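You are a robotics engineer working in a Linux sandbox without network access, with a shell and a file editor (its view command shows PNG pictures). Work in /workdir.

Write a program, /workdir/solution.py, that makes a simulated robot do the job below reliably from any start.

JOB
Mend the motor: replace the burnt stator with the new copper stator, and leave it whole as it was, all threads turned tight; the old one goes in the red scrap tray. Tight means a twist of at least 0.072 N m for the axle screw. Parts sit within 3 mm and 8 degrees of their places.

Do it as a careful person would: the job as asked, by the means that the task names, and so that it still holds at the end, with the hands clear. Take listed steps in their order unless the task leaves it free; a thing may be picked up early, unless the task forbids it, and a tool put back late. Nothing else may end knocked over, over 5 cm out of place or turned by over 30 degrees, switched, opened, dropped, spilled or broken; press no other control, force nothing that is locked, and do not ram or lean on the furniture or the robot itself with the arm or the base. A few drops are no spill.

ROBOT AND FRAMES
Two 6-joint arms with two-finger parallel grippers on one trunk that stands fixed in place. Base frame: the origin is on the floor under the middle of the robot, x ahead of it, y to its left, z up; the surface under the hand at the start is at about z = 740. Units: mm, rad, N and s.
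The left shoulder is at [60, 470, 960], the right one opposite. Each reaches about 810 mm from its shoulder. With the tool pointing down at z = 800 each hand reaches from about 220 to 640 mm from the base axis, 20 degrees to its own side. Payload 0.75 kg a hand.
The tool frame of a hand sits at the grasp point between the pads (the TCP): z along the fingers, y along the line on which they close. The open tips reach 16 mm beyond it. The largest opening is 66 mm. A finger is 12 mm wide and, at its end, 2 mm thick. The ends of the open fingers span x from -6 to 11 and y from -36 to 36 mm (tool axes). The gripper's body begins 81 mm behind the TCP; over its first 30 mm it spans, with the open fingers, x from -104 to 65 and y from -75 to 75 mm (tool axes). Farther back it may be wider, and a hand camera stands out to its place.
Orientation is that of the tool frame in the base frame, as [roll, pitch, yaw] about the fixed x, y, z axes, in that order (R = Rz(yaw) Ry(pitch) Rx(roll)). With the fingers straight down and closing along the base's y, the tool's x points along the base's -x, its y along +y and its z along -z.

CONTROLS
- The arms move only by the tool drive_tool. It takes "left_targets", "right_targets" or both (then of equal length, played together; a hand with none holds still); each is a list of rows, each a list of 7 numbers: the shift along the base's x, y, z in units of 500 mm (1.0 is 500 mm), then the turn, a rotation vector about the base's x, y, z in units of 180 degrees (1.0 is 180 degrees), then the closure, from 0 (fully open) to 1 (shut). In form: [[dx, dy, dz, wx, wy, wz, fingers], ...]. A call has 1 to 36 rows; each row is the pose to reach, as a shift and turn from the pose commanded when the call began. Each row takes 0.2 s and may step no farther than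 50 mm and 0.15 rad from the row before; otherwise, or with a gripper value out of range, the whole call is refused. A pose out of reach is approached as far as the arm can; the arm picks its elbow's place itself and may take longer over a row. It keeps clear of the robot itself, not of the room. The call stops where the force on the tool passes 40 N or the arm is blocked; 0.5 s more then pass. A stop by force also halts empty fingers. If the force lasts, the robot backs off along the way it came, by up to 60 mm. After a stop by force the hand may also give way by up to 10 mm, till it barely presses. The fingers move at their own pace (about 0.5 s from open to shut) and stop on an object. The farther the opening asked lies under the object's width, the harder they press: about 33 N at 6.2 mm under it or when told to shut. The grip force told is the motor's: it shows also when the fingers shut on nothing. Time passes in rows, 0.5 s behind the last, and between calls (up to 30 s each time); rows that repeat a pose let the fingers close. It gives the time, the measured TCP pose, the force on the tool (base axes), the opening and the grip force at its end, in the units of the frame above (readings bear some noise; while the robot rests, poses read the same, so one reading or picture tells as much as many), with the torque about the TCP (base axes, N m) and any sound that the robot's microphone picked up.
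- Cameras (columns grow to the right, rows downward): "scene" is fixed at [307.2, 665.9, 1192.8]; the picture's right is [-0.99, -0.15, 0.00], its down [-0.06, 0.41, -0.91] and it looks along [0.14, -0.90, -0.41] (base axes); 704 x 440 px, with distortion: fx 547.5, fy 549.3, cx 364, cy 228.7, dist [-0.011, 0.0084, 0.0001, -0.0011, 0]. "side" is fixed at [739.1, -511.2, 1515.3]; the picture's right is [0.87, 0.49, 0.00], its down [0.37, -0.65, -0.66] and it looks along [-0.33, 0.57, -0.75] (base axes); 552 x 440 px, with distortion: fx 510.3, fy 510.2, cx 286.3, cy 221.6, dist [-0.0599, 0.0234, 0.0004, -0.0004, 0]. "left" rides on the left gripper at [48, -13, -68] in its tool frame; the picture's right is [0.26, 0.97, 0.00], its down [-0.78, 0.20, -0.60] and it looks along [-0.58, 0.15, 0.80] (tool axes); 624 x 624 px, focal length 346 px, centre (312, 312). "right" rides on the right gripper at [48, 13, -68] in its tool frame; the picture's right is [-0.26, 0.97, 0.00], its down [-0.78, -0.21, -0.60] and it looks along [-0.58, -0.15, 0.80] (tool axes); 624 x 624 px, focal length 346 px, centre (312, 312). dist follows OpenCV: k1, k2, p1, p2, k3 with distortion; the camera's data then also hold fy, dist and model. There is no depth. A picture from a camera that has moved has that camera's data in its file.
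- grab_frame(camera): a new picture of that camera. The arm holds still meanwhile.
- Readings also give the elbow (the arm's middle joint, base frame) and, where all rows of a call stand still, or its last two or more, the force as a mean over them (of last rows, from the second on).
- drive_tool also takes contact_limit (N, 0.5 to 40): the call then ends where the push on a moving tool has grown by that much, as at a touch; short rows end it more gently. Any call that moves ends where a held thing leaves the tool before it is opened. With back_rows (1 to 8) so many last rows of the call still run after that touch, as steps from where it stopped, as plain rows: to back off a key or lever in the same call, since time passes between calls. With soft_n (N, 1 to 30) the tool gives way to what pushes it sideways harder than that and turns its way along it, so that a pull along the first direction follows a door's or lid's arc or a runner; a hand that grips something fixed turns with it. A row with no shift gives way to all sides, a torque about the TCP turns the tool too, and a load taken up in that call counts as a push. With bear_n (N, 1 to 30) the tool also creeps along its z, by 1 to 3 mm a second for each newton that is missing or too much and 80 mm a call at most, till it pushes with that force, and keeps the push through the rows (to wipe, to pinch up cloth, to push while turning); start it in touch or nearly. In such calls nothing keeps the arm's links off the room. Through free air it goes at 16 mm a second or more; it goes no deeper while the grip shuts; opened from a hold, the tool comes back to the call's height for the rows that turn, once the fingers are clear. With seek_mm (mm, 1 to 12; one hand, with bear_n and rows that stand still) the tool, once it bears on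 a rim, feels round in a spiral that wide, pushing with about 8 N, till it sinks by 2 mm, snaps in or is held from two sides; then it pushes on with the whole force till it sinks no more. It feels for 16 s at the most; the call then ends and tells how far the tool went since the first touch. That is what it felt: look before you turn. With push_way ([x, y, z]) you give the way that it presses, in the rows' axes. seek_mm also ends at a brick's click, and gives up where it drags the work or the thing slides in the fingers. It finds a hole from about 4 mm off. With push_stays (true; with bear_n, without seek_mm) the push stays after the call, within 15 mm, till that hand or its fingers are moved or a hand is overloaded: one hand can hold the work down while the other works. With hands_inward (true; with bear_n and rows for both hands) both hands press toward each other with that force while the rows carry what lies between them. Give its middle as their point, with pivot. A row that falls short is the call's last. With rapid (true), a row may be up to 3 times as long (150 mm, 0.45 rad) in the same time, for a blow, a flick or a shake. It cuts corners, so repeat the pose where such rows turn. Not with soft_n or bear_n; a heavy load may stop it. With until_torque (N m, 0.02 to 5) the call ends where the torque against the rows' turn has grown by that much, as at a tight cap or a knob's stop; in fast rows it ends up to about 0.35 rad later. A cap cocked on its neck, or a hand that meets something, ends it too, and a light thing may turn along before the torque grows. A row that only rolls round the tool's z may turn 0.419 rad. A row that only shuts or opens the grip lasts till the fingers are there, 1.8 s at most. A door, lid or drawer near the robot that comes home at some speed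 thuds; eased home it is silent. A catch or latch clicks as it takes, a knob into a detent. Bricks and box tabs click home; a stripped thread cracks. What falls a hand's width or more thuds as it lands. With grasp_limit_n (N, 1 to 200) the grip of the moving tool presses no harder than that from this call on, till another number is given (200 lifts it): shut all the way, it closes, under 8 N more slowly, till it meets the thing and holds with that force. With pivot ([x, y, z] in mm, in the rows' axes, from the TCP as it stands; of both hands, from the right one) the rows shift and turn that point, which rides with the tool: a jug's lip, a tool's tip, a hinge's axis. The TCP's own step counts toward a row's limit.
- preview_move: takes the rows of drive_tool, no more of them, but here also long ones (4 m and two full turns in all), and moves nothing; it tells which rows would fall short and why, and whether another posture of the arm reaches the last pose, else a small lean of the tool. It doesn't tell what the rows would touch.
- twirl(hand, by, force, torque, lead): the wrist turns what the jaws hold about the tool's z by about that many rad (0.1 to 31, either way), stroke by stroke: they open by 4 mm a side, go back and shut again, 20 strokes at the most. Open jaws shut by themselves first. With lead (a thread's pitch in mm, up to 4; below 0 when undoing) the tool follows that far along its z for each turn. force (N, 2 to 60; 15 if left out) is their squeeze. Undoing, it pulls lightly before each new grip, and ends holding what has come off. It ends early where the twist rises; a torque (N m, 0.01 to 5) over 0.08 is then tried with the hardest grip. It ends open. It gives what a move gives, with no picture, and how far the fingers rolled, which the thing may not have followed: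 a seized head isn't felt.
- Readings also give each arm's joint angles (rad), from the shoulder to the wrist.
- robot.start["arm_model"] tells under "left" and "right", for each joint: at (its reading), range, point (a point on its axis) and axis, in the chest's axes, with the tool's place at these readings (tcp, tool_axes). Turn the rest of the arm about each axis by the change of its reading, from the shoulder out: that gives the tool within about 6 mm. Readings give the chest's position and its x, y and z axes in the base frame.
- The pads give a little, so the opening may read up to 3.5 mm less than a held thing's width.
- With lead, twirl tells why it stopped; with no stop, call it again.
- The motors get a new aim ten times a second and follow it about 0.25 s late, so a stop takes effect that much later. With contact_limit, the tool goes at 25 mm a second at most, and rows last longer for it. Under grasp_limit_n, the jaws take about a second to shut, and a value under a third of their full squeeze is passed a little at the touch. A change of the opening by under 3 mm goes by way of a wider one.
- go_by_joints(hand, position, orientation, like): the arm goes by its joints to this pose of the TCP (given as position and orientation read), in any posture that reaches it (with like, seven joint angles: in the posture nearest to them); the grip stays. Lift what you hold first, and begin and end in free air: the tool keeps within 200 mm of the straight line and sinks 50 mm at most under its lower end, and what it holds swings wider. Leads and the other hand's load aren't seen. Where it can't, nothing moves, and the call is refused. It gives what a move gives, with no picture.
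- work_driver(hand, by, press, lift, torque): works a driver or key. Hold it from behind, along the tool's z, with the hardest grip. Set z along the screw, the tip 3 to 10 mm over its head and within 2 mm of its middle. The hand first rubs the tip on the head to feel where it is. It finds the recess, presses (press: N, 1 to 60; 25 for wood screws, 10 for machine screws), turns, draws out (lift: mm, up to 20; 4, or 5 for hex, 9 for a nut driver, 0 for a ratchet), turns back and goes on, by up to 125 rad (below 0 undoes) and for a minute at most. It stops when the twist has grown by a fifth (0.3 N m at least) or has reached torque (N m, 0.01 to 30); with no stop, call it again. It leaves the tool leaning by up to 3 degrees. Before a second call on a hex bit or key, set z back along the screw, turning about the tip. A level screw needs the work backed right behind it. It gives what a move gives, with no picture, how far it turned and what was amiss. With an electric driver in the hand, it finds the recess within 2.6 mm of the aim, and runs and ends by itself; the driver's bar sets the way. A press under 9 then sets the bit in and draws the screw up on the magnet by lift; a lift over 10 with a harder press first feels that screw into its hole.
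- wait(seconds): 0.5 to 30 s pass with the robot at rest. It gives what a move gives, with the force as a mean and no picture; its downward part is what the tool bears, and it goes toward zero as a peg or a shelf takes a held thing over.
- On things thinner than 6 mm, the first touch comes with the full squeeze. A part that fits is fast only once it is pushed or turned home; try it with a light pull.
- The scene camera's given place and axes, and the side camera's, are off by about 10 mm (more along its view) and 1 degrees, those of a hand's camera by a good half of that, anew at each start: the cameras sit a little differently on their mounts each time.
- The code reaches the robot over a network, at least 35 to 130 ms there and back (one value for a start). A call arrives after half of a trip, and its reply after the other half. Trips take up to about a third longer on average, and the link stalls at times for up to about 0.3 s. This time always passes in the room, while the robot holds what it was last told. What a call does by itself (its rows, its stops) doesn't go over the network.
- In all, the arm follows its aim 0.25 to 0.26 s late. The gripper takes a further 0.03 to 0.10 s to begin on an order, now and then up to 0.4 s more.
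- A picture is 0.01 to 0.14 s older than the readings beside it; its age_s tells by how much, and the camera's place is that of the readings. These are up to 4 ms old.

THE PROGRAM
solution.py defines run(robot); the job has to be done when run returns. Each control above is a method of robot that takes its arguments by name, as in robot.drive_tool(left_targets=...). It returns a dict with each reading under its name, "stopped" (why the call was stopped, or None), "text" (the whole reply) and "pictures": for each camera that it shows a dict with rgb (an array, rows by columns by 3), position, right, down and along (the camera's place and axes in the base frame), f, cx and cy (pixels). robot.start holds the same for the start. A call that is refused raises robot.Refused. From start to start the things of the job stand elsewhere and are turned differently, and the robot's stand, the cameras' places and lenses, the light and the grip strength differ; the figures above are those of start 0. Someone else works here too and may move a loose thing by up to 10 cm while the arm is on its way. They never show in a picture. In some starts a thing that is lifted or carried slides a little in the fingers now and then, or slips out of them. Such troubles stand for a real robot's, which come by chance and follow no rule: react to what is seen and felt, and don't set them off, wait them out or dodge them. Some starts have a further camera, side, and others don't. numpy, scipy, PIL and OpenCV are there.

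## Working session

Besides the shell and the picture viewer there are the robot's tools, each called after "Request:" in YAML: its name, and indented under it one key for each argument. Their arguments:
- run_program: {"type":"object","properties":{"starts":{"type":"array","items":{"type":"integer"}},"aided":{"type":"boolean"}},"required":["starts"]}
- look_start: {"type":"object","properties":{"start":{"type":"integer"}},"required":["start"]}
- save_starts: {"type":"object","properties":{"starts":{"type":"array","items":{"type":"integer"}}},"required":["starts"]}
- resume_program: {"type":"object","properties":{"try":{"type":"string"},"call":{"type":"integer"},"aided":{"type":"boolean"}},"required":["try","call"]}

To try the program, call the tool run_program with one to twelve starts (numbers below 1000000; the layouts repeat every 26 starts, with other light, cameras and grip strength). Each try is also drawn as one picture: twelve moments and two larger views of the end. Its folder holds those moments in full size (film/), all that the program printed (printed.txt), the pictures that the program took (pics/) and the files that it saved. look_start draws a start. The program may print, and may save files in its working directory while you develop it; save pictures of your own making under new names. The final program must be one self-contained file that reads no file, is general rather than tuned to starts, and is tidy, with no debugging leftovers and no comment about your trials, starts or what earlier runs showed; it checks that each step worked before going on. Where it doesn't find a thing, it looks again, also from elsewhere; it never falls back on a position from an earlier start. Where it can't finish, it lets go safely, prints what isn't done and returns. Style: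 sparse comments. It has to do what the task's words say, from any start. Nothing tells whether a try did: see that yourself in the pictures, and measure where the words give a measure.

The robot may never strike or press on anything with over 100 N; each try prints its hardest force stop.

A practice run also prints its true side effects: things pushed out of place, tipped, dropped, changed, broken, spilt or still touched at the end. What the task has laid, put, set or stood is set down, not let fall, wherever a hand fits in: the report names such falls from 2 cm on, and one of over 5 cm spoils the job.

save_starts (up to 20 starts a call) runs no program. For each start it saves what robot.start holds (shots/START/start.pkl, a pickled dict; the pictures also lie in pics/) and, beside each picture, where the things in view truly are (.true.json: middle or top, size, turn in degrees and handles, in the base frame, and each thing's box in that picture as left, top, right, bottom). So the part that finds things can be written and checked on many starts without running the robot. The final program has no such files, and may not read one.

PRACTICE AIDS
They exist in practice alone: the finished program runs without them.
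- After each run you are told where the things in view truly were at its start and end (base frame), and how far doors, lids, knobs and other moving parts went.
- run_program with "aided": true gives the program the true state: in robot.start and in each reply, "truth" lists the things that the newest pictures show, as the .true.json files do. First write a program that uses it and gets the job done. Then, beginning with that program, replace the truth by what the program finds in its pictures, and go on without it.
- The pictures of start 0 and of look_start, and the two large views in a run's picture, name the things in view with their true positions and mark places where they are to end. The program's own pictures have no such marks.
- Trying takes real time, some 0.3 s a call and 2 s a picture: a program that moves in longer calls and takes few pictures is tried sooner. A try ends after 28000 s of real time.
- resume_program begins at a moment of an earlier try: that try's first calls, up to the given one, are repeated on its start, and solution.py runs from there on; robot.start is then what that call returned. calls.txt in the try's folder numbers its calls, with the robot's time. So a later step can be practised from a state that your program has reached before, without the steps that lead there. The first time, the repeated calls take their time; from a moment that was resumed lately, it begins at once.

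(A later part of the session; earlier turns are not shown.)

Request:
run_program:
  starts: [254,255,256,257,258,259,260,261]
  aided: false

```text
start 254: the program ran to its end; ended at 468 s after 343 calls; force stops 0; side effects: none; picture: runs/070_start254/film.png
truly, at the start (base frame, mm): copper stator middle [370.0, -54.0, 757.0], turned -50.0 degrees; ball bearing middle [465.0, -200.0, 798.0], turned -90.0 degrees; rotor bell middle [465.0, -200.0, 792.0], turned -90.0 degrees; brass cup washer middle [465.0, -200.0, 812.0], turned -90.0 degrees; axle screw middle [465.0, -200.0, 811.0], turned -90.0 degrees; burnt stator middle [465.0, -200.0, 784.0], turned -90.0 degrees; scrap top [369.0, 118.0, 744.0], turned -72.0 degrees; red scrap tray middle [369.0, 118.0, 756.0], turned -72.0 degrees; stator holder middle [381.0, -92.0, 749.0], turned -56.0 degrees; yellow screwdriver middle [517.0, -445.0, 824.0], turned -50.0 degrees; screwdriver holder middle [504.0, -430.0, 768.0], turned -50.0 degrees; motor leaflet middle [692.0, -116.0, 873.0], turned -86.0 degrees
truly, at the end (base frame, mm): copper stator middle [465.0, -200.0, 784.0], turned 59.0 degrees; ball bearing middle [465.0, -200.0, 798.0], turned -91.0 degrees; rotor bell middle [466.0, -200.0, 792.0], turned -90.0 degrees; brass cup washer middle [465.0, -200.0, 812.0], turned -134.0 degrees; axle screw middle [465.0, -200.0, 811.0], turned 17.0 degrees; burnt stator middle [376.0, 102.0, 752.0], turned -60.0 degrees; scrap top [369.0, 118.0, 744.0], turned -72.0 degrees; yellow screwdriver middle [517.0, -445.0, 824.0], turned -50.0 degrees; screwdriver holder middle [504.0, -430.0, 768.0], turned -50.0 degrees; red scrap tray middle [369.0, 118.0, 756.0], turned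 -72.0 degrees; stator holder middle [381.0, -92.0, 749.0], turned -56.0 degrees
the copper stator slipped out of the fingers; trying again

start 255: the program ran to its end; ended at 496 s after 349 calls; force stops 0; side effects: none; picture: runs/070_start255/film.png
truly, at the start (base frame, mm): copper stator middle [519.0, -136.0, 749.0], turned 5.0 degrees; ball bearing middle [415.0, -50.0, 798.0], turned -90.0 degrees; rotor bell middle [415.0, -50.0, 792.0], turned -90.0 degrees; brass cup washer middle [415.0, -50.0, 812.0], turned -90.0 degrees; axle screw middle [415.0, -50.0, 811.0], turned -90.0 degrees; burnt stator middle [415.0, -50.0, 784.0], turned -90.0 degrees; scrap top [318.0, 127.0, 744.0], turned -94.0 degrees; red scrap tray middle [318.0, 127.0, 756.0], turned -94.0 degrees; stator holder middle [430.0, 165.0, 749.0], turned -90.0 degrees; yellow screwdriver middle [410.0, -349.0, 824.0], turned -120.0 degrees; screwdriver holder middle [420.0, -331.0, 768.0], turned -120.0 degrees; motor leaflet middle [708.0, 43.0, 873.0], turned -76.0 degrees
truly, at the end (base frame, mm): copper stator middle [415.0, -50.0, 784.0], turned 0.0 degrees; ball bearing middle [415.0, -50.0, 798.0], turned -88.0 degrees; rotor bell middle [416.0, -50.0, 792.0], turned -90.0 degrees; brass cup washer middle [415.0, -50.0, 812.0], turned -91.0 degrees; axle screw middle [415.0, -50.0, 811.0], turned 34.0 degrees; burnt stator middle [314.0, 108.0, 752.0], turned -90.0 degrees; scrap top [318.0, 128.0, 744.0], turned -94.0 degrees; yellow screwdriver middle [410.0, -349.0, 824.0], turned -120.0 degrees; screwdriver holder middle [420.0, -331.0, 768.0], turned -120.0 degrees; red scrap tray middle [318.0, 128.0, 756.0], turned -94.0 degrees;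 stator holder middle [430.0, 165.0, 749.0], turned -90.0 degrees

start 256: the program ran to its end; ended at 609 s after 434 calls; force stops 0; side effects: none; picture: runs/070_start256/film.png
truly, at the start (base frame, mm): copper stator middle [549.0, -42.0, 749.0], turned 8.0 degrees; ball bearing middle [515.0, -150.0, 798.0], turned -90.0 degrees; rotor bell middle [515.0, -150.0, 792.0], turned -90.0 degrees; brass cup washer middle [515.0, -150.0, 812.0], turned -90.0 degrees; axle screw middle [515.0, -150.0, 811.0], turned -90.0 degrees; burnt stator middle [515.0, -150.0, 784.0], turned -90.0 degrees; scrap top [370.0, 38.0, 744.0], turned -110.0 degrees; yellow screwdriver middle [541.0, -361.0, 824.0], turned -68.0 degrees; red scrap tray middle [370.0, 38.0, 756.0], turned -110.0 degrees; screwdriver holder middle [533.0, -343.0, 768.0], turned -68.0 degrees; stator holder middle [530.0, 65.0, 749.0], turned -90.0 degrees; motor leaflet middle [809.0, -215.0, 873.0], turned -92.0 degrees
truly, at the end (base frame, mm): copper stator middle [515.0, -150.0, 784.0], turned 1.0 degrees; ball bearing middle [515.0, -150.0, 798.0], turned -89.0 degrees; rotor bell middle [515.0, -150.0, 792.0], turned -94.0 degrees; brass cup washer middle [515.0, -150.0, 812.0], turned 118.0 degrees; axle screw middle [515.0, -150.0, 811.0], turned 4.0 degrees; burnt stator middle [368.0, 26.0, 752.0], turned -88.0 degrees; scrap top [370.0, 38.0, 744.0], turned -110.0 degrees; yellow screwdriver middle [541.0, -361.0, 824.0], turned -68.0 degrees; screwdriver holder middle [533.0, -343.0, 768.0], turned -68.0 degrees

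start 257: the program ran to its end; ended at 574 s after 410 calls; force stops 0; side effects: none; picture: runs/070_start257/film.png
truly, at the start (base frame, mm): copper stator middle [410.0, 202.0, 749.0], turned -146.0 degrees; ball bearing middle [515.0, -100.0, 798.0], turned -90.0 degrees; rotor bell middle [515.0, -100.0, 792.0], turned -90.0 degrees; brass cup washer middle [515.0, -100.0, 812.0], turned -90.0 degrees; axle screw middle [515.0, -100.0, 811.0], turned -90.0 degrees; scrap top [359.0, 47.0, 744.0], turned -100.0 degrees; red scrap tray middle [359.0, 47.0, 756.0], turned -100.0 degrees; stator holder middle [530.0, 115.0, 749.0], turned -90.0 degrees
truly, at the end (base frame, mm): copper stator middle [515.0, -100.0, 784.0], turned 60.0 degrees; rotor bell middle [516.0, -100.0, 792.0], turned -90.0 degrees; brass cup washer middle [515.0, -99.0, 812.0], turned 130.0 degrees; axle screw middle [515.0, -100.0, 811.0], turned 14.0 degrees; burnt stator middle [358.0, 47.0, 752.0], turned -88.0 degrees; scrap top [359.0, 48.0, 744.0], turned -100.0 degrees; yellow screwdriver middle [571.0, -368.0, 824.0], turned -80.0 degrees; screwdriver holder middle [568.0, -348.0, 768.0], turned -80.0 degrees

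start 258: the program ran to its end; ended at 645 s after 431 calls; force stops 0; side effects: none; picture: runs/070_start258/film.png
truly, at the start (base frame, mm): copper stator middle [524.0, 73.0, 749.0], turned 111.0 degrees; ball bearing middle [465.0, -50.0, 798.0], turned -90.0 degrees; rotor bell middle [465.0, -50.0, 792.0], turned -90.0 degrees; brass cup washer middle [465.0, -50.0, 812.0], turned -90.0 degrees; axle screw middle [465.0, -50.0, 811.0], turned -90.0 degrees; burnt stator middle [465.0, -50.0, 784.0], turned -90.0 degrees; scrap top [338.0, 225.0, 744.0], turned -71.0 degrees; red scrap tray middle [338.0, 225.0, 756.0], turned -71.0 degrees; stator holder middle [480.0, 165.0, 749.0], turned -90.0 degrees; yellow screwdriver middle [453.0, -246.0, 824.0], turned -103.0 degrees; screwdriver holder middle [458.0, -227.0, 768.0], turned -103.0 degrees
truly, at the end (base frame, mm): copper stator middle [465.0, -50.0, 784.0], turned 90.0 degrees; ball bearing middle [465.0, -50.0, 798.0], turned -89.0 degrees; rotor bell middle [465.0, -49.0, 792.0], turned -90.0 degrees; brass cup washer middle [465.0, -50.0, 812.0], turned -164.0 degrees; axle screw middle [465.0, -50.0, 811.0], turned 11.0 degrees; burnt stator middle [339.0, 222.0, 752.0], turned -57.0 degrees; scrap top [338.0, 225.0, 744.0], turned -71.0 degrees; yellow screwdriver middle [453.0, -246.0, 824.0], turned -103.0 degrees; red scrap tray middle [338.0, 225.0, 756.0], turned -71.0 degrees; screwdriver holder middle [458.0, -227.0, 768.0], turned -103.0 degrees; stator holder middle [480.0, 165.0, 749.0], turned -90.0 degrees

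start 259: the program ran to its end; ended at 484 s after 354 calls; force stops 0; side effects: none; picture: runs/070_start259/film.png
truly, at the start (base frame, mm): copper stator middle [606.0, -169.0, 749.0], turned 34.0 degrees; ball bearing middle [515.0, -200.0, 798.0], turned -90.0 degrees; rotor bell middle [515.0, -200.0, 792.0], turned -90.0 degrees; brass cup washer middle [515.0, -200.0, 812.0], turned -90.0 degrees; axle screw middle [515.0, -200.0, 811.0], turned -90.0 degrees; burnt stator middle [515.0, -200.0, 784.0], turned -90.0 degrees; scrap top [370.0, -14.0, 744.0], turned -98.0 degrees; red scrap tray middle [370.0, -14.0, 756.0], turned -98.0 degrees; yellow screwdriver middle [405.0, -468.0, 824.0], turned -68.0 degrees; screwdriver holder middle [398.0, -450.0, 768.0], turned -68.0 degrees; stator holder middle [530.0, 15.0, 749.0], turned -90.0 degrees
truly, at the end (base frame, mm): copper stator middle [515.0, -200.0, 784.0], turned 30.0 degrees; rotor bell middle [515.0, -200.0, 792.0], turned -90.0 degrees; brass cup washer middle [515.0, -200.0, 812.0], turned -92.0 degrees; axle screw middle [515.0, -200.0, 811.0], turned -9.0 degrees; burnt stator middle [373.0, -13.0, 752.0], turned -89.0 degrees; scrap top [370.0, -14.0, 744.0], turned -98.0 degrees; yellow screwdriver middle [405.0, -468.0, 824.0], turned -68.0 degrees; screwdriver holder middle [398.0, -450.0, 768.0], turned -68.0 degrees

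start 260: the program ran to its end; ended at 494 s after 354 calls; force stops 0; side effects: none; picture: runs/070_start260/film.png
truly, at the start (base frame, mm): copper stator middle [549.0, -199.0, 759.0], turned 110.0 degrees; ball bearing middle [515.0, -150.0, 798.0], turned -90.0 degrees; rotor bell middle [515.0, -150.0, 792.0], turned -90.0 degrees; brass cup washer middle [515.0, -150.0, 812.0], turned -90.0 degrees; axle screw middle [515.0, -150.0, 811.0], turned -90.0 degrees; burnt stator middle [515.0, -150.0, 784.0], turned -90.0 degrees; scrap top [397.0, 100.0, 744.0], turned -106.0 degrees; red scrap tray middle [397.0, 100.0, 756.0], turned -106.0 degrees; yellow screwdriver middle [385.0, -422.0, 824.0], turned -129.0 degrees; stator holder middle [530.0, 65.0, 749.0], turned -90.0 degrees; screwdriver holder middle [397.0, -406.0, 768.0], turned -129.0 degrees
truly, at the end (base frame, mm): ball bearing middle [515.0, -150.0, 798.0], turned -102.0 degrees; rotor bell middle [515.0, -151.0, 792.0], turned -90.0 degrees; brass cup washer middle [515.0, -150.0, 812.0], turned -90.0 degrees; axle screw middle [515.0, -150.0, 811.0], turned -11.0 degrees; burnt stator middle [395.0, 81.0, 752.0], turned -59.0 degrees; scrap top [397.0, 100.0, 744.0], turned -106.0 degrees; yellow screwdriver middle [385.0, -422.0, 824.0], turned -129.0 degrees; screwdriver holder middle [397.0, -406.0, 768.0], turned -129.0 degrees; red scrap tray middle [397.0, 100.0, 756.0], turned -106.0 degrees
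the bearing is not where it was; trying again

start 261: the program ran to its end; ended at 590 s after 443 calls; force stops 0; side effects: none; picture: runs/070_start261/film.png
truly, at the start (base frame, mm): copper stator middle [356.0, -189.0, 749.0], turned 160.0 degrees; ball bearing middle [465.0, -150.0, 798.0], turned -90.0 degrees; rotor bell middle [465.0, -150.0, 792.0], turned -90.0 degrees; brass cup washer middle [465.0, -150.0, 812.0], turned -90.0 degrees; axle screw middle [465.0, -150.0, 811.0], turned -90.0 degrees; burnt stator middle [465.0, -150.0, 784.0], turned -90.0 degrees; scrap top [340.0, 75.0, 744.0], turned -105.0 degrees; yellow screwdriver middle [381.0, -322.0, 824.0], turned -113.0 degrees; red scrap tray middle [340.0, 75.0, 756.0], turned -105.0 degrees; screwdriver holder middle [389.0, -303.0, 768.0], turned -113.0 degrees; stator holder middle [480.0, 65.0, 749.0], turned -90.0 degrees
truly, at the end (base frame, mm): copper stator middle [465.0, -150.0, 784.0], turned 150.0 degrees; ball bearing middle [465.0, -150.0, 798.0], turned -92.0 degrees; rotor bell middle [587.0, -157.0, 756.0], turned -22.0 degrees; brass cup washer middle [631.0, -132.0, 749.0], turned -4.0 degrees; axle screw middle [631.0, -130.0, 749.0], turned -49.0 degrees; burnt stator middle [334.0, 66.0, 752.0], turned -89.0 degrees; scrap top [340.0, 75.0, 744.0], turned -105.0 degrees; yellow screwdriver middle [381.0, -322.0, 824.0], turned -113.0 degrees; screwdriver holder middle [389.0, -303.0, 768.0], turned -113.0 degrees; red scrap tray middle [340.0, 75.0, 756.0], turned -105.0 degrees
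the rotor bell slipped out of the fingers; trying again
the rotor bell slipped out of the fingers; trying again
can't find the rotor bell; trying again
can't find the rotor bell; trying again
can't find the rotor bell; trying again
can't find the rotor bell; trying again
Gave up: can't find the rotor bell. Not done: put on the rotor bell; turn the screw tight.
```

View /workdir/runs/070_start261/film.png

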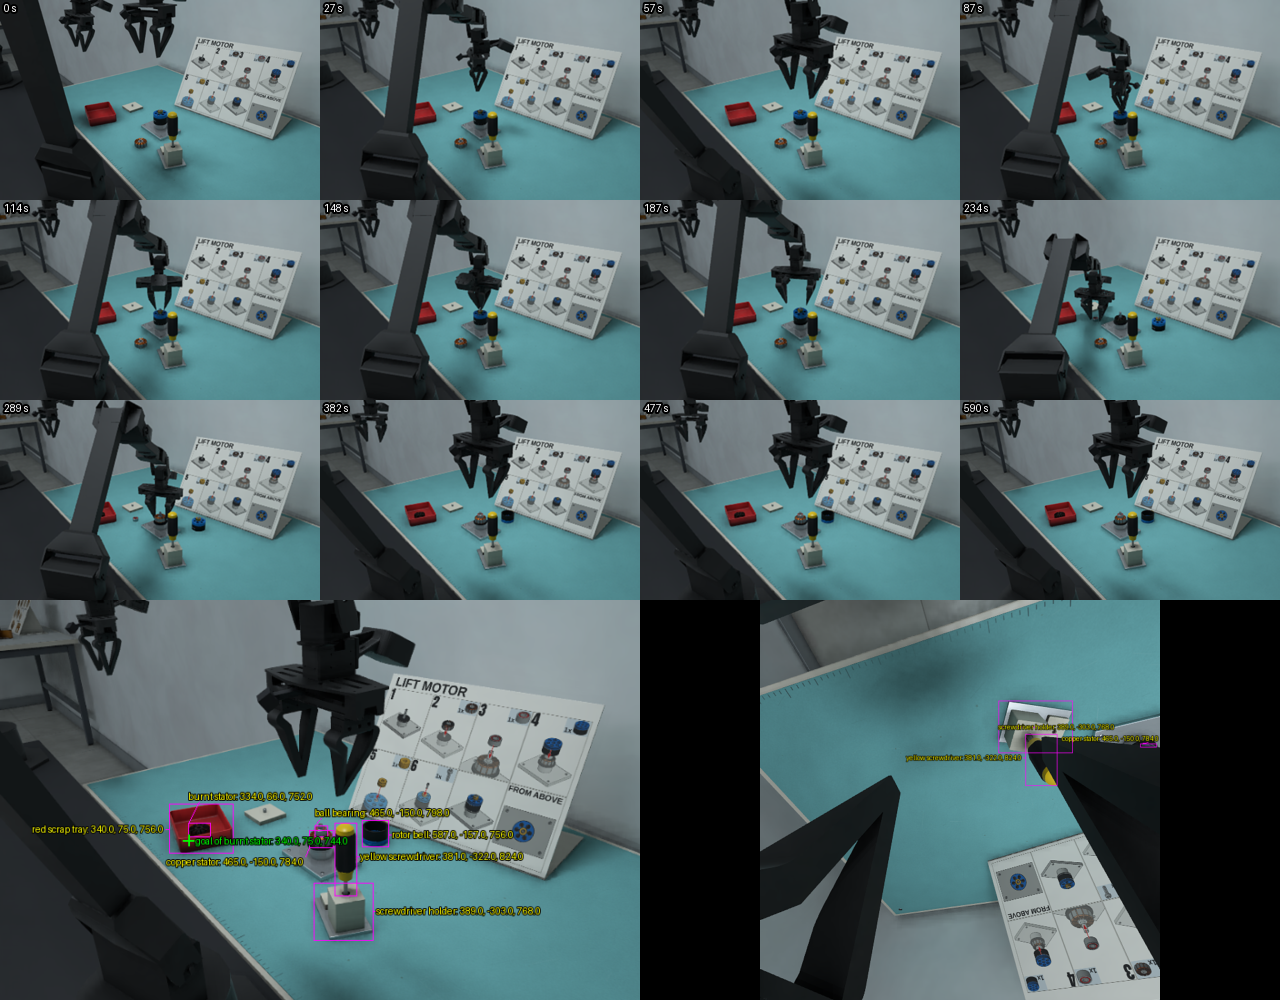

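```bash
cd /workdir; cat dev/fsheet.py; ls runs/070_start261/pics | grep png | tr '\n' ' '; echo; sed -n '290,400p' runs/070_start261/calls.txt | tr '\n' ';'
```

```text
import sys, glob, os, cv2, numpy as np
run, cols, size, crop = sys.argv[1], int(sys.argv[2]), int(sys.argv[3]), [int(v) for v in sys.argv[4].split(',')]
lo, hi = int(sys.argv[5]), int(sys.argv[6])
fs = [f for f in sorted(glob.glob(f'/workdir/runs/{run}/pics/*.png')) if lo <= int(os.path.basename(f)[:3]) <= hi and 'scene' not in f and 'side' not in f]
tiles = []
for f in fs:
    im = cv2.imread(f); cx, cy, h = crop
    im = cv2.resize(im[max(cy-h,0):cy+h, max(cx-h,0):cx+h], (size, size), interpolation=cv2.INTER_CUBIC)
    cv2.putText(im, os.path.basename(f)[:-4], (4, 16), 0, .5, (0, 255, 255), 1)
    tiles.append(im)
while len(tiles) % cols: tiles.append(np.zeros_like(tiles[0]))
cv2.imwrite('/workdir/m.png', np.vstack([np.hstack(tiles[i:i+cols]) for i in range(0, len(tiles), cols)]))
print(len(fs))
000_left.png 000_right.png 000_scene.png 000_side.png 003_right.png 006_right.png 008_right.png 010_right.png 012_right.png 015_right.png 018_right.png 020_right.png 023_right.png 025_right.png 029_left.png 031_left.png 034_left.png 036_left.png 039_left.png 041_left.png 045_right.png 054_right.png 062_right.png 074_right.png 081_right.png 088_right.png 094_right.png 101_right.png 107_right.png 113_right.png 121_right.png 124_right.png 126_right.png 140_right.png 143_right.png 145_right.png 148_right.png 150_right.png 154_right.png 160_right.png 167_right.png 171_right.png 173_right.png 176_right.png 183_right.png 190_right.png 194_right.png 196_right.png 198_right.png 207_right.png 216_right.png 219_right.png 222_right.png 224_right.png 226_right.png 230_right.png 233_right.png 236_right.png 243_right.png 247_right.png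 251_right.png 253_right.png 260_right.png 263_right.png 266_right.png 270_right.png 275_right.png 279_right.png 282_right.png 284_right.png 286_right.png 289_right.png 301_right.png 303_right.png 305_right.png 307_right.png 310_right.png 312_right.png 314_right.png 316_right.png 318_right.png 320_right.png 324_left.png 326_left.png 328_left.png 330_left.png 332_left.png 334_left.png 338_left.png 340_left.png 342_left.png 345_left.png 348_right.png 350_right.png 352_right.png 354_right.png 356_right.png 358_right.png 362_left.png 364_left.png 366_left.png 368_left.png 370_left.png 372_left.png 376_left.png 378_left.png 380_left.png 383_left.png 386_right.png 388_right.png 390_right.png 392_right.png 394_right.png 396_right.png 400_left.png 402_left.png 404_left.png 406_left.png 408_left.png 410_left.png 414_left.png 416_left.png 418_left.png 420_left.png 424_right.png 426_right.png 428_right.png 430_right.png 432_right.png 434_right.png 437_left.png 439_left.png 441_left.png 443_left.png 446_left.png 448_left.png 452_left.png 454_left.png 456_left.png 458_left.png 461_right.png 463_right.png 465_right.png 468_right.png 470_right.png 472_right.png 475_left.png 477_left.png 479_left.png 481_left.png 483_left.png 485_left.png 
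290 386.1 s grab_frame;291 387.5 s drive_tool;292 387.5 s grab_frame;293 389.6 s drive_tool;294 389.7 s grab_frame;295 392.3 s drive_tool;296 392.4 s grab_frame;297 393.2 s drive_tool;298 393.9 s drive_tool;299 395.9 s drive_tool;300 396.0 s grab_frame;301 397.0 s drive_tool;302 397.1 s grab_frame;303 399.9 s drive_tool;304 400.0 s grab_frame;305 405.1 s drive_tool;306 405.1 s grab_frame;307 409.6 s drive_tool;308 411.4 s drive_tool;309 411.5 s grab_frame;310 413.3 s drive_tool;311 413.4 s grab_frame;312 416.6 s drive_tool;313 416.7 s grab_frame;314 419.5 s drive_tool;315 419.7 s grab_frame;316 422.7 s drive_tool;317 422.8 s grab_frame;318 424.6 s drive_tool;319 424.7 s grab_frame;320 428.5 s drive_tool;321 430.1 s drive_tool;322 430.2 s grab_frame;323 432.0 s drive_tool;324 432.1 s grab_frame;325 433.9 s drive_tool;326 434.0 s grab_frame;327 435.4 s drive_tool;328 435.5 s grab_frame;329 437.5 s drive_tool;330 437.6 s grab_frame;331 439.5 s drive_tool;332 439.6 s grab_frame;333 440.5 s drive_tool;334 441.2 s drive_tool;335 443.2 s drive_tool;336 443.3 s grab_frame;337 444.5 s drive_tool;338 444.6 s grab_frame;339 447.4 s drive_tool;340 447.5 s grab_frame;341 452.5 s drive_tool;342 452.5 s grab_frame;343 456.8 s drive_tool;344 458.4 s drive_tool;345 458.4 s grab_frame;346 460.3 s drive_tool;347 460.3 s grab_frame;348 463.5 s drive_tool;349 463.6 s grab_frame;350 466.6 s drive_tool;351 466.6 s grab_frame;352 469.8 s drive_tool;353 469.8 s grab_frame;354 471.6 s drive_tool;355 471.9 s grab_frame;356 475.7 s drive_tool;357 477.3 s drive_tool;358 477.4 s grab_frame;359 479.2 s drive_tool;360 479.2 s grab_frame;361 481.1 s drive_tool;362 481.1 s grab_frame;363 482.6 s drive_tool;364 482.6 s grab_frame;365 484.7 s drive_tool;366 484.7 s grab_frame;367 487.5 s drive_tool;368 487.6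 s grab_frame;369 488.4 s drive_tool;370 489.1 s drive_tool;371 491.1 s drive_tool;372 491.3 s grab_frame;373 492.4 s drive_tool;374 492.4 s grab_frame;375 495.2 s drive_tool;376 495.3 s grab_frame;377 500.2 s drive_tool;378 500.3 s grab_frame;379 504.8 s drive_tool;380 506.4 s drive_tool;381 506.4 s grab_frame;382 508.3 s drive_tool;383 508.4 s grab_frame;384 511.5 s drive_tool;385 511.6 s grab_frame;386 514.5 s drive_tool;387 514.6 s grab_frame;388 517.7 s drive_tool;389 517.8 s grab_frame;390 520.4 s drive_tool;391 520.5 s grab_frame;392 524.4 s drive_tool;393 526.0 s drive_tool;394 526.0 s grab_frame;395 527.8 s drive_tool;396 527.9 s grab_frame;397 529.9 s drive_tool;398 529.9 s grab_frame;399 531.4 s drive_tool;400 531.4 s grab_frame;
```

```bash
cd /workdir && python3 dev/fsheet.py 070_start261 4 400 312,312,312 260 310; sed -n '240,290p' runs/070_start261/calls.txt | tr '\n' ';'
```

```text
15
240 324.1 s grab_frame;241 325.1 s drive_tool;242 326.1 s drive_tool;243 327.4 s drive_tool;244 327.5 s grab_frame;245 329.0 s drive_tool;246 330.8 s drive_tool;247 330.8 s grab_frame;248 332.5 s drive_tool;249 332.6 s grab_frame;250 334.3 s drive_tool;251 334.4 s grab_frame;252 336.0 s drive_tool;253 337.4 s drive_tool;254 337.4 s grab_frame;255 339.2 s drive_tool;256 341.5 s drive_tool;257 342.2 s drive_tool;258 343.2 s drive_tool;259 344.8 s drive_tool;260 345.6 s drive_tool;261 346.6 s drive_tool;262 347.5 s drive_tool;263 348.3 s go_by_joints;264 349.5 s drive_tool;265 349.5 s grab_frame;266 350.9 s drive_tool;267 350.9 s grab_frame;268 353.8 s drive_tool;269 354.0 s grab_frame;270 359.3 s drive_tool;271 359.4 s grab_frame;272 363.0 s drive_tool;273 363.1 s grab_frame;274 364.9 s drive_tool;275 364.9 s grab_frame;276 368.2 s drive_tool;277 368.2 s grab_frame;278 371.1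 s drive_tool;279 371.2 s grab_frame;280 374.8 s drive_tool;281 374.8 s grab_frame;282 376.6 s drive_tool;283 376.7 s grab_frame;284 380.6 s drive_tool;285 382.2 s drive_tool;286 382.2 s grab_frame;287 384.1 s drive_tool;288 384.2 s grab_frame;289 386.0 s drive_tool;290 386.1 s grab_frame;
```

View /workdir/m.png

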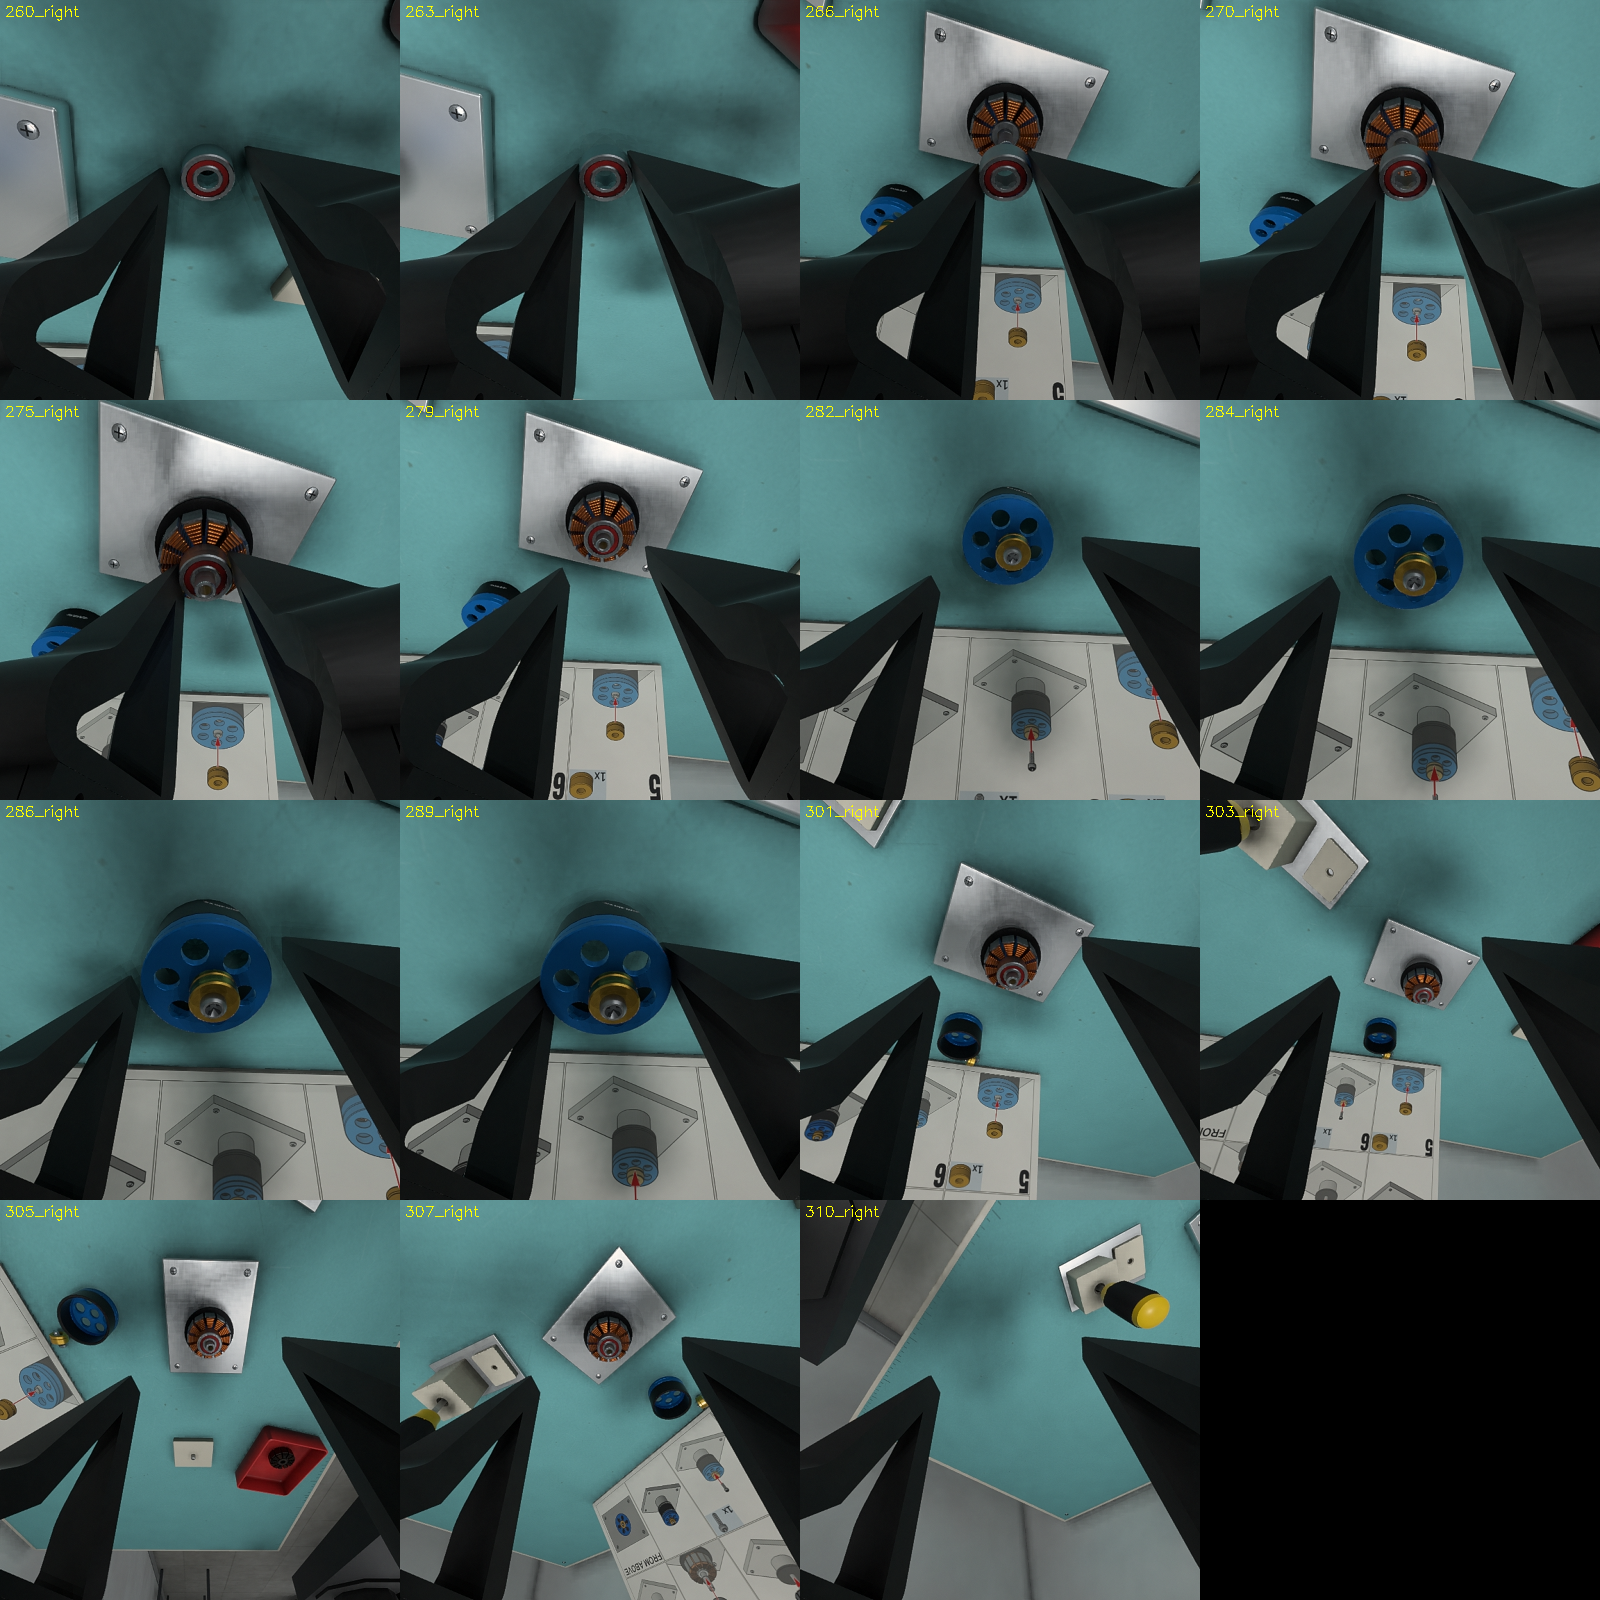

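```bash
cd /workdir && for d in runs/0[3-7]*; do f=$d/out.txt; [ -f $f ] || f=$d/printed.txt; n=$(grep -c "slipped out" $f); if [ "$n" != 0 ]; then echo "== $d $(grep -c 'Gave up' $f)"; grep -n "slipped out" $f | cut -c1-150; fi; done; ls runs | cut -c1-3 | uniq -c | tail -45 | tr '\n' ' '
```

```text
== runs/032_start14 0
493:the burnt stator slipped out of the fingers; trying again
== runs/032_start17 0
171:the burnt stator slipped out of the fingers; trying again
303:the burnt stator slipped out of the fingers; trying again
== runs/032_start25 0
427:the burnt stator slipped out of the fingers; trying again
450:the burnt stator slipped out of the fingers; trying again
623:    raise Lost(self.let_go(), 'slipped out of the fingers')
624:<run_path>.Lost: the burnt stator slipped out of the fingers
== runs/032_start6 0
286:the burnt stator slipped out of the fingers; trying again
== runs/037_start6 0
138:the burnt stator slipped out of the fingers; trying again
== runs/040_start9 0
205:the copper stator slipped out of the fingers; trying again
== runs/041_start17 0
209:the bearing slipped out of the fingers; trying again
== runs/042_start18 0
97:the rotor bell slipped out of the fingers; trying again
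155:the burnt stator slipped out of the fingers; trying again
== runs/042_start19 0
97:the rotor bell slipped out of the fingers; trying again
== runs/042_start20 0
93:the rotor bell slipped out of the fingers; trying again
145:the burnt stator slipped out of the fingers; trying again
== runs/042_start21 0
119:the bearing slipped out of the fingers; trying again
162:the copper stator slipped out of the fingers; trying again
== runs/042_start22 0
138:the burnt stator slipped out of the fingers; trying again
163:the burnt stator slipped out of the fingers; trying again
== runs/042_start27 0
118:the bearing slipped out of the fingers; trying again
== runs/042_start29 0
97:the rotor bell slipped out of the fingers; trying again
== runs/042_start32 0
122:the bearing slipped out of the fingers; trying again
142:the burnt stator slipped out of the fingers; trying again
== runs/043_start19 0
13:the rotor bell slipped out of the fingers; trying again
== runs/044_start18 0
96:the rotor bell slipped out of the fingers; trying again
140:the bearing slipped out of the fingers; trying again
224:the bearing slipped out of the fingers; trying again
== runs/044_start20 0
100:the rotor bell slipped out of the fingers; trying again
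200:the bearing slipped out of the fingers; trying again
294:the rotor bell slipped out of the fingers; trying again
327:the rotor bell slipped out of the fingers; trying again
== runs/044_start26 0
103:the rotor bell slipped out of the fingers; trying again
125:the bearing slipped out of the fingers; trying again
149:the bearing slipped out of the fingers; trying again
== runs/044_start28 0
183:the copper stator slipped out of the fingers; trying again
211:the copper stator slipped out of the fingers; trying again
366:the rotor bell slipped out of the fingers; trying again
394:the rotor bell slipped out of the fingers; trying again
== runs/044_start30 0
100:the rotor bell slipped out of the fingers; trying again
162:the burnt stator slipped out of the fingers; trying again
179:the burnt stator slipped out of the fingers; trying again
== runs/044_start31 0
100:the rotor bell slipped out of the fingers; trying again
125:the rotor bell slipped out of the fingers; trying again
256:the rotor bell slipped out of the fingers; trying again
== runs/044_start33 0
95:the rotor bell slipped out of the fingers; trying again
117:the rotor bell slipped out of the fingers; trying again
159:the burnt stator slipped out of the fingers; trying again
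202:the copper stator slipped out of the fingers; trying again
== runs/044_start34 0
92:the rotor bell slipped out of the fingers; trying again
286:the rotor bell slipped out of the fingers; trying again
316:the rotor bell slipped out of the fingers; trying again
== runs/045_start73 0
1:the bearing slipped out of the fingers; trying again
== runs/049_start41 0
177:the washer slipped out of the fingers; trying again
206:the washer slipped out of the fingers; trying again
== runs/051_start116 0
119:the bearing slipped out of the fingers; trying again
135:the burnt stator slipped out of the fingers; trying again
273:the rotor bell slipped out of the fingers; trying again
== runs/051_start117 0
97:the rotor bell slipped out of the fingers; trying again
118:the bearing slipped out of the fingers; trying again
144:the bearing slipped out of the fingers; trying again
== runs/051_start118 0
96:the rotor bell slipped out of the fingers; trying again
233:the bearing slipped out of the fingers; trying again
== runs/051_start119 0
95:the rotor bell slipped out of the fingers; trying again
205:the copper stator slipped out of the fingers; trying again
== runs/051_start120 0
94:the rotor bell slipped out of the fingers; trying again
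118:the rotor bell slipped out of the fingers; trying again
== runs/051_start121 0
101:the rotor bell slipped out of the fingers; trying again
151:the bearing slipped out of the fingers; trying again
== runs/051_start122 0
135:the burnt stator slipped out of the fingers; trying again
== runs/051_start123 0
96:the rotor bell slipped out of the fingers; trying again
140:the bearing slipped out of the fingers; trying again
== runs/055_start136 0
241:the rotor bell slipped out of the fingers; trying again
== runs/058_start167 0
157:the copper stator slipped out of the fingers; trying again
187:the copper stator slipped out of the fingers; trying again
239:the bearing slipped out of the fingers; trying again
== runs/060_start157 0
196:the copper stator slipped out of the fingers; trying again
== runs/060_start159 0
216:the copper stator slipped out of the fingers; trying again
== runs/060_start160 0
104:the copper stator slipped out of the fingers; trying again
197:the copper stator slipped out of the fingers; trying again
== runs/061_start173 0
182:the copper stator slipped out of the fingers; trying again
== runs/061_start177 0
115:the bearing slipped out of the fingers; trying again
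== runs/063_start20 0
128:the washer slipped out of the fingers; trying again
155:the washer slipped out of the fingers; trying again
181:the washer slipped out of the fingers; trying again
207:the washer slipped out of the fingers; trying again
233:the washer slipped out of the fingers; trying again
279:    raise Lost(self.let_go(), 'slipped out of the fingers')
280:<run_path>.Lost: the washer slipped out of the fingers
== runs/063_start9 0
278:the washer slipped out of the fingers; trying again
303:the washer slipped out of the fingers; trying again
327:the washer slipped out of the fingers; trying again
372:    raise Lost(self.let_go(), 'slipped out of the fingers')
373:<run_path>.Lost: the washer slipped out of the fingers
== runs/064_start25 0
319:the washer slipped out of the fingers; trying again
== runs/064_start5 0
138:the washer slipped out of the fingers; trying again
165:the washer slipped out of the fingers; trying again
== runs/066_start228 0
105:the rotor bell slipped out of the fingers; trying again
== runs/070_start254 0
1:the copper stator slipped out of the fingers; trying again
== runs/070_start261 1
1:the rotor bell slipped out of the fingers; trying again
2:the rotor bell slipped out of the fingers; trying again
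      1 025       1 027       8 028       1 029       1 030       1 031       8 032       1 033       1 034       1 035       1 036       4 037       4 038       1 039      12 040       8 041       8 042       1 043       8 044       8 045       1 046       1 047       1 048       4 049       8 050       8 051       8 052       4 053       4 054       8 055       8 056       1 057       6 058       4 059       4 060       8 061       8 062       6 063       6 064       8 065       8 066       8 067       8 068       8 069       8 070 
```

```bash
cd /workdir && cat dbg.py; python3 dev/fsheet.py 070_start261 4 400 312,312,312 113 154; sed -n '100,135p' runs/070_start261/calls.txt | tr '\n' ';'
```

```text
import resource, pickle, builtins, time, os, sys, types, traceback
np.set_printoptions(precision=2, suppress=True, linewidth=220)
LOG = []
_G = globals()
_f = open('out.txt', 'w')
def print(*a, **k):
    builtins.print(*a, **k, file=_f, flush=True)
NAMES = {'washer': 'brass cup washer', 'rotor bell': 'rotor bell', 'bearing': 'ball bearing', 'copper stator': 'copper stator', 'burnt stator': 'burnt stator', 'scrap tray': 'red scrap tray'}
class Spy:
    def __init__(s, robot):
        global SPY
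        SPY = s; s.r = robot; s.start = robot.start; s.Refused = robot.Refused; s.known = {}; s.n = 0; s.t = 0; s.motor = None; s.take(robot.start)
    def take(s, r):
        s.t = r.get('t', s.t)
        for t in r.get('truth') or []:
            if 'centre' in t: s.known[t['name']] = dict(t, n=s.n)
        if s.motor is None and 'rotor bell' in s.known: s.motor = np.array(s.known['rotor bell']['centre']) * [1, 1, 0] + [0, 0, 750]
    def __getattr__(s, name):
        f = getattr(s.r, name)
        def g(**k):
            s.n += 1
            if s.n > MAX_CALLS: raise RuntimeError('too many calls')
            try: r = f(**k)
            except s.Refused as e:
                print('  #%d %s REFUSED' % (s.n, name), e); raise
            s.take(r)
            extra = [l for l in r['text'].split('\n') if not l.startswith(('left_', 'right_', 'chest', 't:', 'taken', 'right joints', 'left joints', 'stopped in'))]
            if extra or r['stopped']: print('  #%d %.0fs %s' % (s.n, s.t, name), {a: b for a, b in k.items() if 'targets' not in a and name != 'go_by_joints'}, r['stopped'], extra)
            return r
        return g
    def true(s, name):
        t = s.known.get(NAMES.get(name, name))
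        return '' if not t else 'TRUE %s y%d t%d (%d)' % (np.array(t['centre']) - s.motor, t['yaw'], t['tilt'], s.n - t['n'])
TAG = ['']
def wrapm(cls, name, after=None, before=None):
    f = getattr(cls, name)
    def g(self, *a, **k):
        n = SPY.n
        if before: before(self, *a, **k)
        r = f(self, *a, **k)
        if after: after(self, r, SPY.n - n, *a, **k)
        return r
    setattr(cls, name, g)
def _lk(self, s, n):
    s.log = dict(n=SPY.n, hand=self.hand, tag=TAG[0], R=s.R, t=s.t, q=s.q, w=self.width, pose=self.pose, site=self.site, balance=self.balance, held=self.load and self.held, load=self.load and self.load.name,
        truth={k: (v['centre'], v['yaw'], v['tilt']) for k, v in SPY.known.items()}, motor=SPY.motor, mount=self.mount, offsets=self.offsets, time=SPY.t, fits=[]); LOG.append(s.log)
wrapm(Arm, 'look', _lk)
wrapm(Arm, 'place_camera', lambda self, r, n, s: hasattr(s, 'log') and s.log.update(R=s.R, t=s.t, pose=self.place(s.q), site=self.site))
wrapm(Arm, 'land', lambda self, r, n, p, R, *a, **k: print('      land', r, n, 'at', p, 'miss', self.p - p, np.degrees(rotvec(self.R @ R.T)).round(1), 'sag', (self.sag * 1000).round(0)))
wrapm(Arm, 'calibrate', lambda self, r, n, s, f: print('    cal', self.hand, '%.2f' % f.share, f.count, f.t, 'site', self.site[1], np.degrees(self.offsets)))
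wrapm(Arm, 'shift_site', lambda self, r, n, by: print('      shift', by))
def _fit(self, f, n, shot, R, t, *a, **k):
    if f and hasattr(shot, 'log'):
        P = self.outline((shot.t - f.t) @ f.R)[0]; shot.log['marks'] = np.vstack([shot.log.get('marks', np.zeros((0, 2))), shot.project(P @ f.R.T + f.t)]); shot.log['fits'].append((self.name, f.R, f.t))
    if TAG[0] != 'survey': print('      #%d fit' % SPY.n, self.name, *(('m%.2f s%.2f n%d' % (f.match, f.share, f.count), f.t, 'd', f.t - t, np.degrees(between(UP, f.R[:, 2]))[:2].round(1), 'y%.1f' % np.degrees(azimuth(f.R[:, 0]))) if f else ('NONE', t)), SPY.true(self.name))
wrapm(Thing, 'fit', _fit)
wrapm(Hands, 'travel', lambda self, r, n, arm, p, R: print('    #%d travel' % SPY.n, arm.hand, n, p.round(0), 'yaw %.0f lean %.0f' % (np.degrees(heading_of(R)), np.degrees(tilt(R))), 'miss', (arm.p - p).round(0)))
wrapm(Hands, 'best_grasp', lambda self, r, n, arm, part: print('    grasp', arm.hand, part.name, np.array(r)))
wrapm(Hands, 'best_set_down', lambda self, r, n, arm, *a: print('    spot', arm.hand, '%.2f' % r[0], r[1]))
wrapm(Hands, 'lift', lambda self, r, n, arm, m: print('    lifted', arm.p, 'w', arm.width, 'held', arm.held[1]), lambda self, arm, m: print('    #%d gripped' % SPY.n, arm.p, 'w', arm.width))
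wrapm(Hands, 'measure_load', lambda self, r, n, arm, s: print('      held', arm.held[1], np.degrees(between(-UP, arm.held[0][:, 2]))[:2].round(1), 'w', arm.width))
wrapm(Hands, 'release', None, lambda self, arm: (arm.carry_along(), print('    #%d release at' % SPY.n, arm.load.t, 'F', arm.reading('contact_force'))))
wrapm(Hands, 'hunt', None, lambda self, t: print('  HUNT', t.name, t.t))
wrapm(Screw, 'stance', lambda self, r, n, shots: print('    #%d STANCE %.2f %.2f %.0f' % (SPY.n, r[0], r[1], np.degrees(r[2])), SPY.true('axle screw'), SPY.true('brass cup washer')))
wrapm(Job, 'find_screw', lambda self, r, n, shot: print('    #%d screw %.2f' % (SPY.n, self.screw.t[2] - SCREW if r else 99), SPY.true('axle screw'), SPY.true('brass cup washer')))
wrapm(Job, 'pinch', lambda self, r, n, *a: print('    pinch', r, n, 'w', self.right.width, self.right.p, self.right.reading('contact_force'), 'grip', self.right.reading('finger_force'), SPY.true('rotor bell')))
wrapm(Arm, 'twist', lambda self, r, n, a: print('    twist', r, '%.2f of %.2f' % (self.q[5], a), self.p, 'w', self.width, 'F', self.reading('contact_force'), 'T', self.reading('torque')))
wrapm(Arm, 'lower', lambda self, r, n, p, R: print('    lower', r, n, self.p - p, 'F', self.reading('contact_force')))
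TRACE = []
_play = Arm.play
def _pl(self, aims, *a, **k):
    a0, q0, n, step = self.aim, self.q, SPY.n, self.in_step
    try: return _play(self, aims, *a, **k)
    finally: TRACE.append(dict(n=SPY.n, hand=self.hand, a0=a0, q0=q0, aims=np.array(aims), a1=self.aim, q=self.q, raw=np.array(self.reading('joint angles'))[JOINTS], load=self.load and self.load.name, by=sys._getframe(1).f_code.co_name, sag=self.sag, step=step, F=self.reading('contact_force'), w=self.width, p=self.p))
Arm.play = _pl
_likeness = likeness
def likeness(a, b):
    r = _likeness(a, b); print('    likeness %.3f' % r); return r
def _reg():
    m = types.ModuleType(_G['__name__']); m.__dict__.update(_G); sys.modules[_G['__name__']] = m
def save(job, i):
    _reg(); job.right.robot = job.left.robot = None
    pickle.dump((SPY.n, SPY.motor, SPY.known, job), open('state_%s.pkl' % i, 'wb')); job.right.robot = job.left.robot = SPY
def load(path):
    _reg(); SPY.n, SPY.motor, SPY.known, job = pickle.load(open(path, 'rb')); job.right.robot = job.left.robot = SPY
    job.__dict__.setdefault('washer', Washer())
    return job
RESUME = None
TROUBLES = [0]
_recover = Job.recover
def _rec(self):
    TROUBLES[0] += 1
    if TROUBLES[0] > MAX_TROUBLES: raise RuntimeError('too many troubles')
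    _recover(self)
Job.recover = _rec
MAX_TROUBLES = 6
MAX_CALLS = 650
STOP = 99
def run(robot):
    robot = Spy(robot); t0 = time.time()
    try:
        global RESUME
        if isinstance(RESUME, list):
            RESUME = min(RESUME, key=lambda r: (lambda j: norm(np.array(j.right.state['right_position']) - robot.start['right_position']) + norm(np.array(j.right.state['left_position']) - robot.start['left_position']))(load('/workdir/runs/%s/state_%d.pkl' % r))); print('resumed', RESUME)
        job, first = (load('/workdir/runs/%s/state_%d.pkl' % RESUME), RESUME[1]) if RESUME else (Job(robot), 0)
        for i, (name, *step) in enumerate(job.steps() + [('withdraw', job.withdraw)]):
            if i < first or STOP <= i: continue
            save(job, i); TAG[0] = step[0].__name__ + (' ' + step[1].name if step[1:] else '')
            print('STEP %d %s: call %d, %.0f s, real %.0f s' % (i, name, SPY.n, SPY.t, time.time() - t0))
            job.attempt(*step)
            if i == 0: print('   things', job.tray.t, job.copper.t, 'driver', job.bench.driver, 'heading', np.degrees(job.heading), 'lean %.2f' % job.lean, job.right.mount_known, job.left.mount_known)
        print('DONE call %d, %.0f s, real %.0f s, cpu %.0f s, %.0f MB' % (SPY.n, SPY.t, time.time() - t0, time.process_time(), resource.getrusage(0).ru_maxrss / 1024))
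    except Exception: print(traceback.format_exc())
    finally: pickle.dump(LOG, open('log.pkl', 'wb')); pickle.dump(TRACE, open('trace.pkl', 'wb'))
10
100 168.6 s drive_tool;101 168.6 s grab_frame;102 170.4 s drive_tool;103 170.5 s grab_frame;104 172.2 s drive_tool;105 173.3 s drive_tool;106 174.5 s drive_tool;107 177.2 s drive_tool;108 178.0 s drive_tool;109 178.9 s drive_tool;110 180.6 s drive_tool;111 181.4 s drive_tool;112 182.4 s drive_tool;113 183.4 s drive_tool;114 184.2 s go_by_joints;115 185.3 s drive_tool;116 185.4 s grab_frame;117 187.5 s drive_tool;118 187.5 s grab_frame;119 190.6 s drive_tool;120 190.7 s grab_frame;121 192.1 s drive_tool;122 194.7 s drive_tool;123 194.7 s grab_frame;124 196.5 s drive_tool;125 196.6 s grab_frame;126 198.4 s drive_tool;127 199.9 s drive_tool;128 200.0 s grab_frame;129 201.7 s drive_tool;130 203.7 s drive_tool;131 204.7 s drive_tool;132 206.4 s drive_tool;133 207.6 s drive_tool;134 207.7 s grab_frame;135 209.5 s drive_tool;
```

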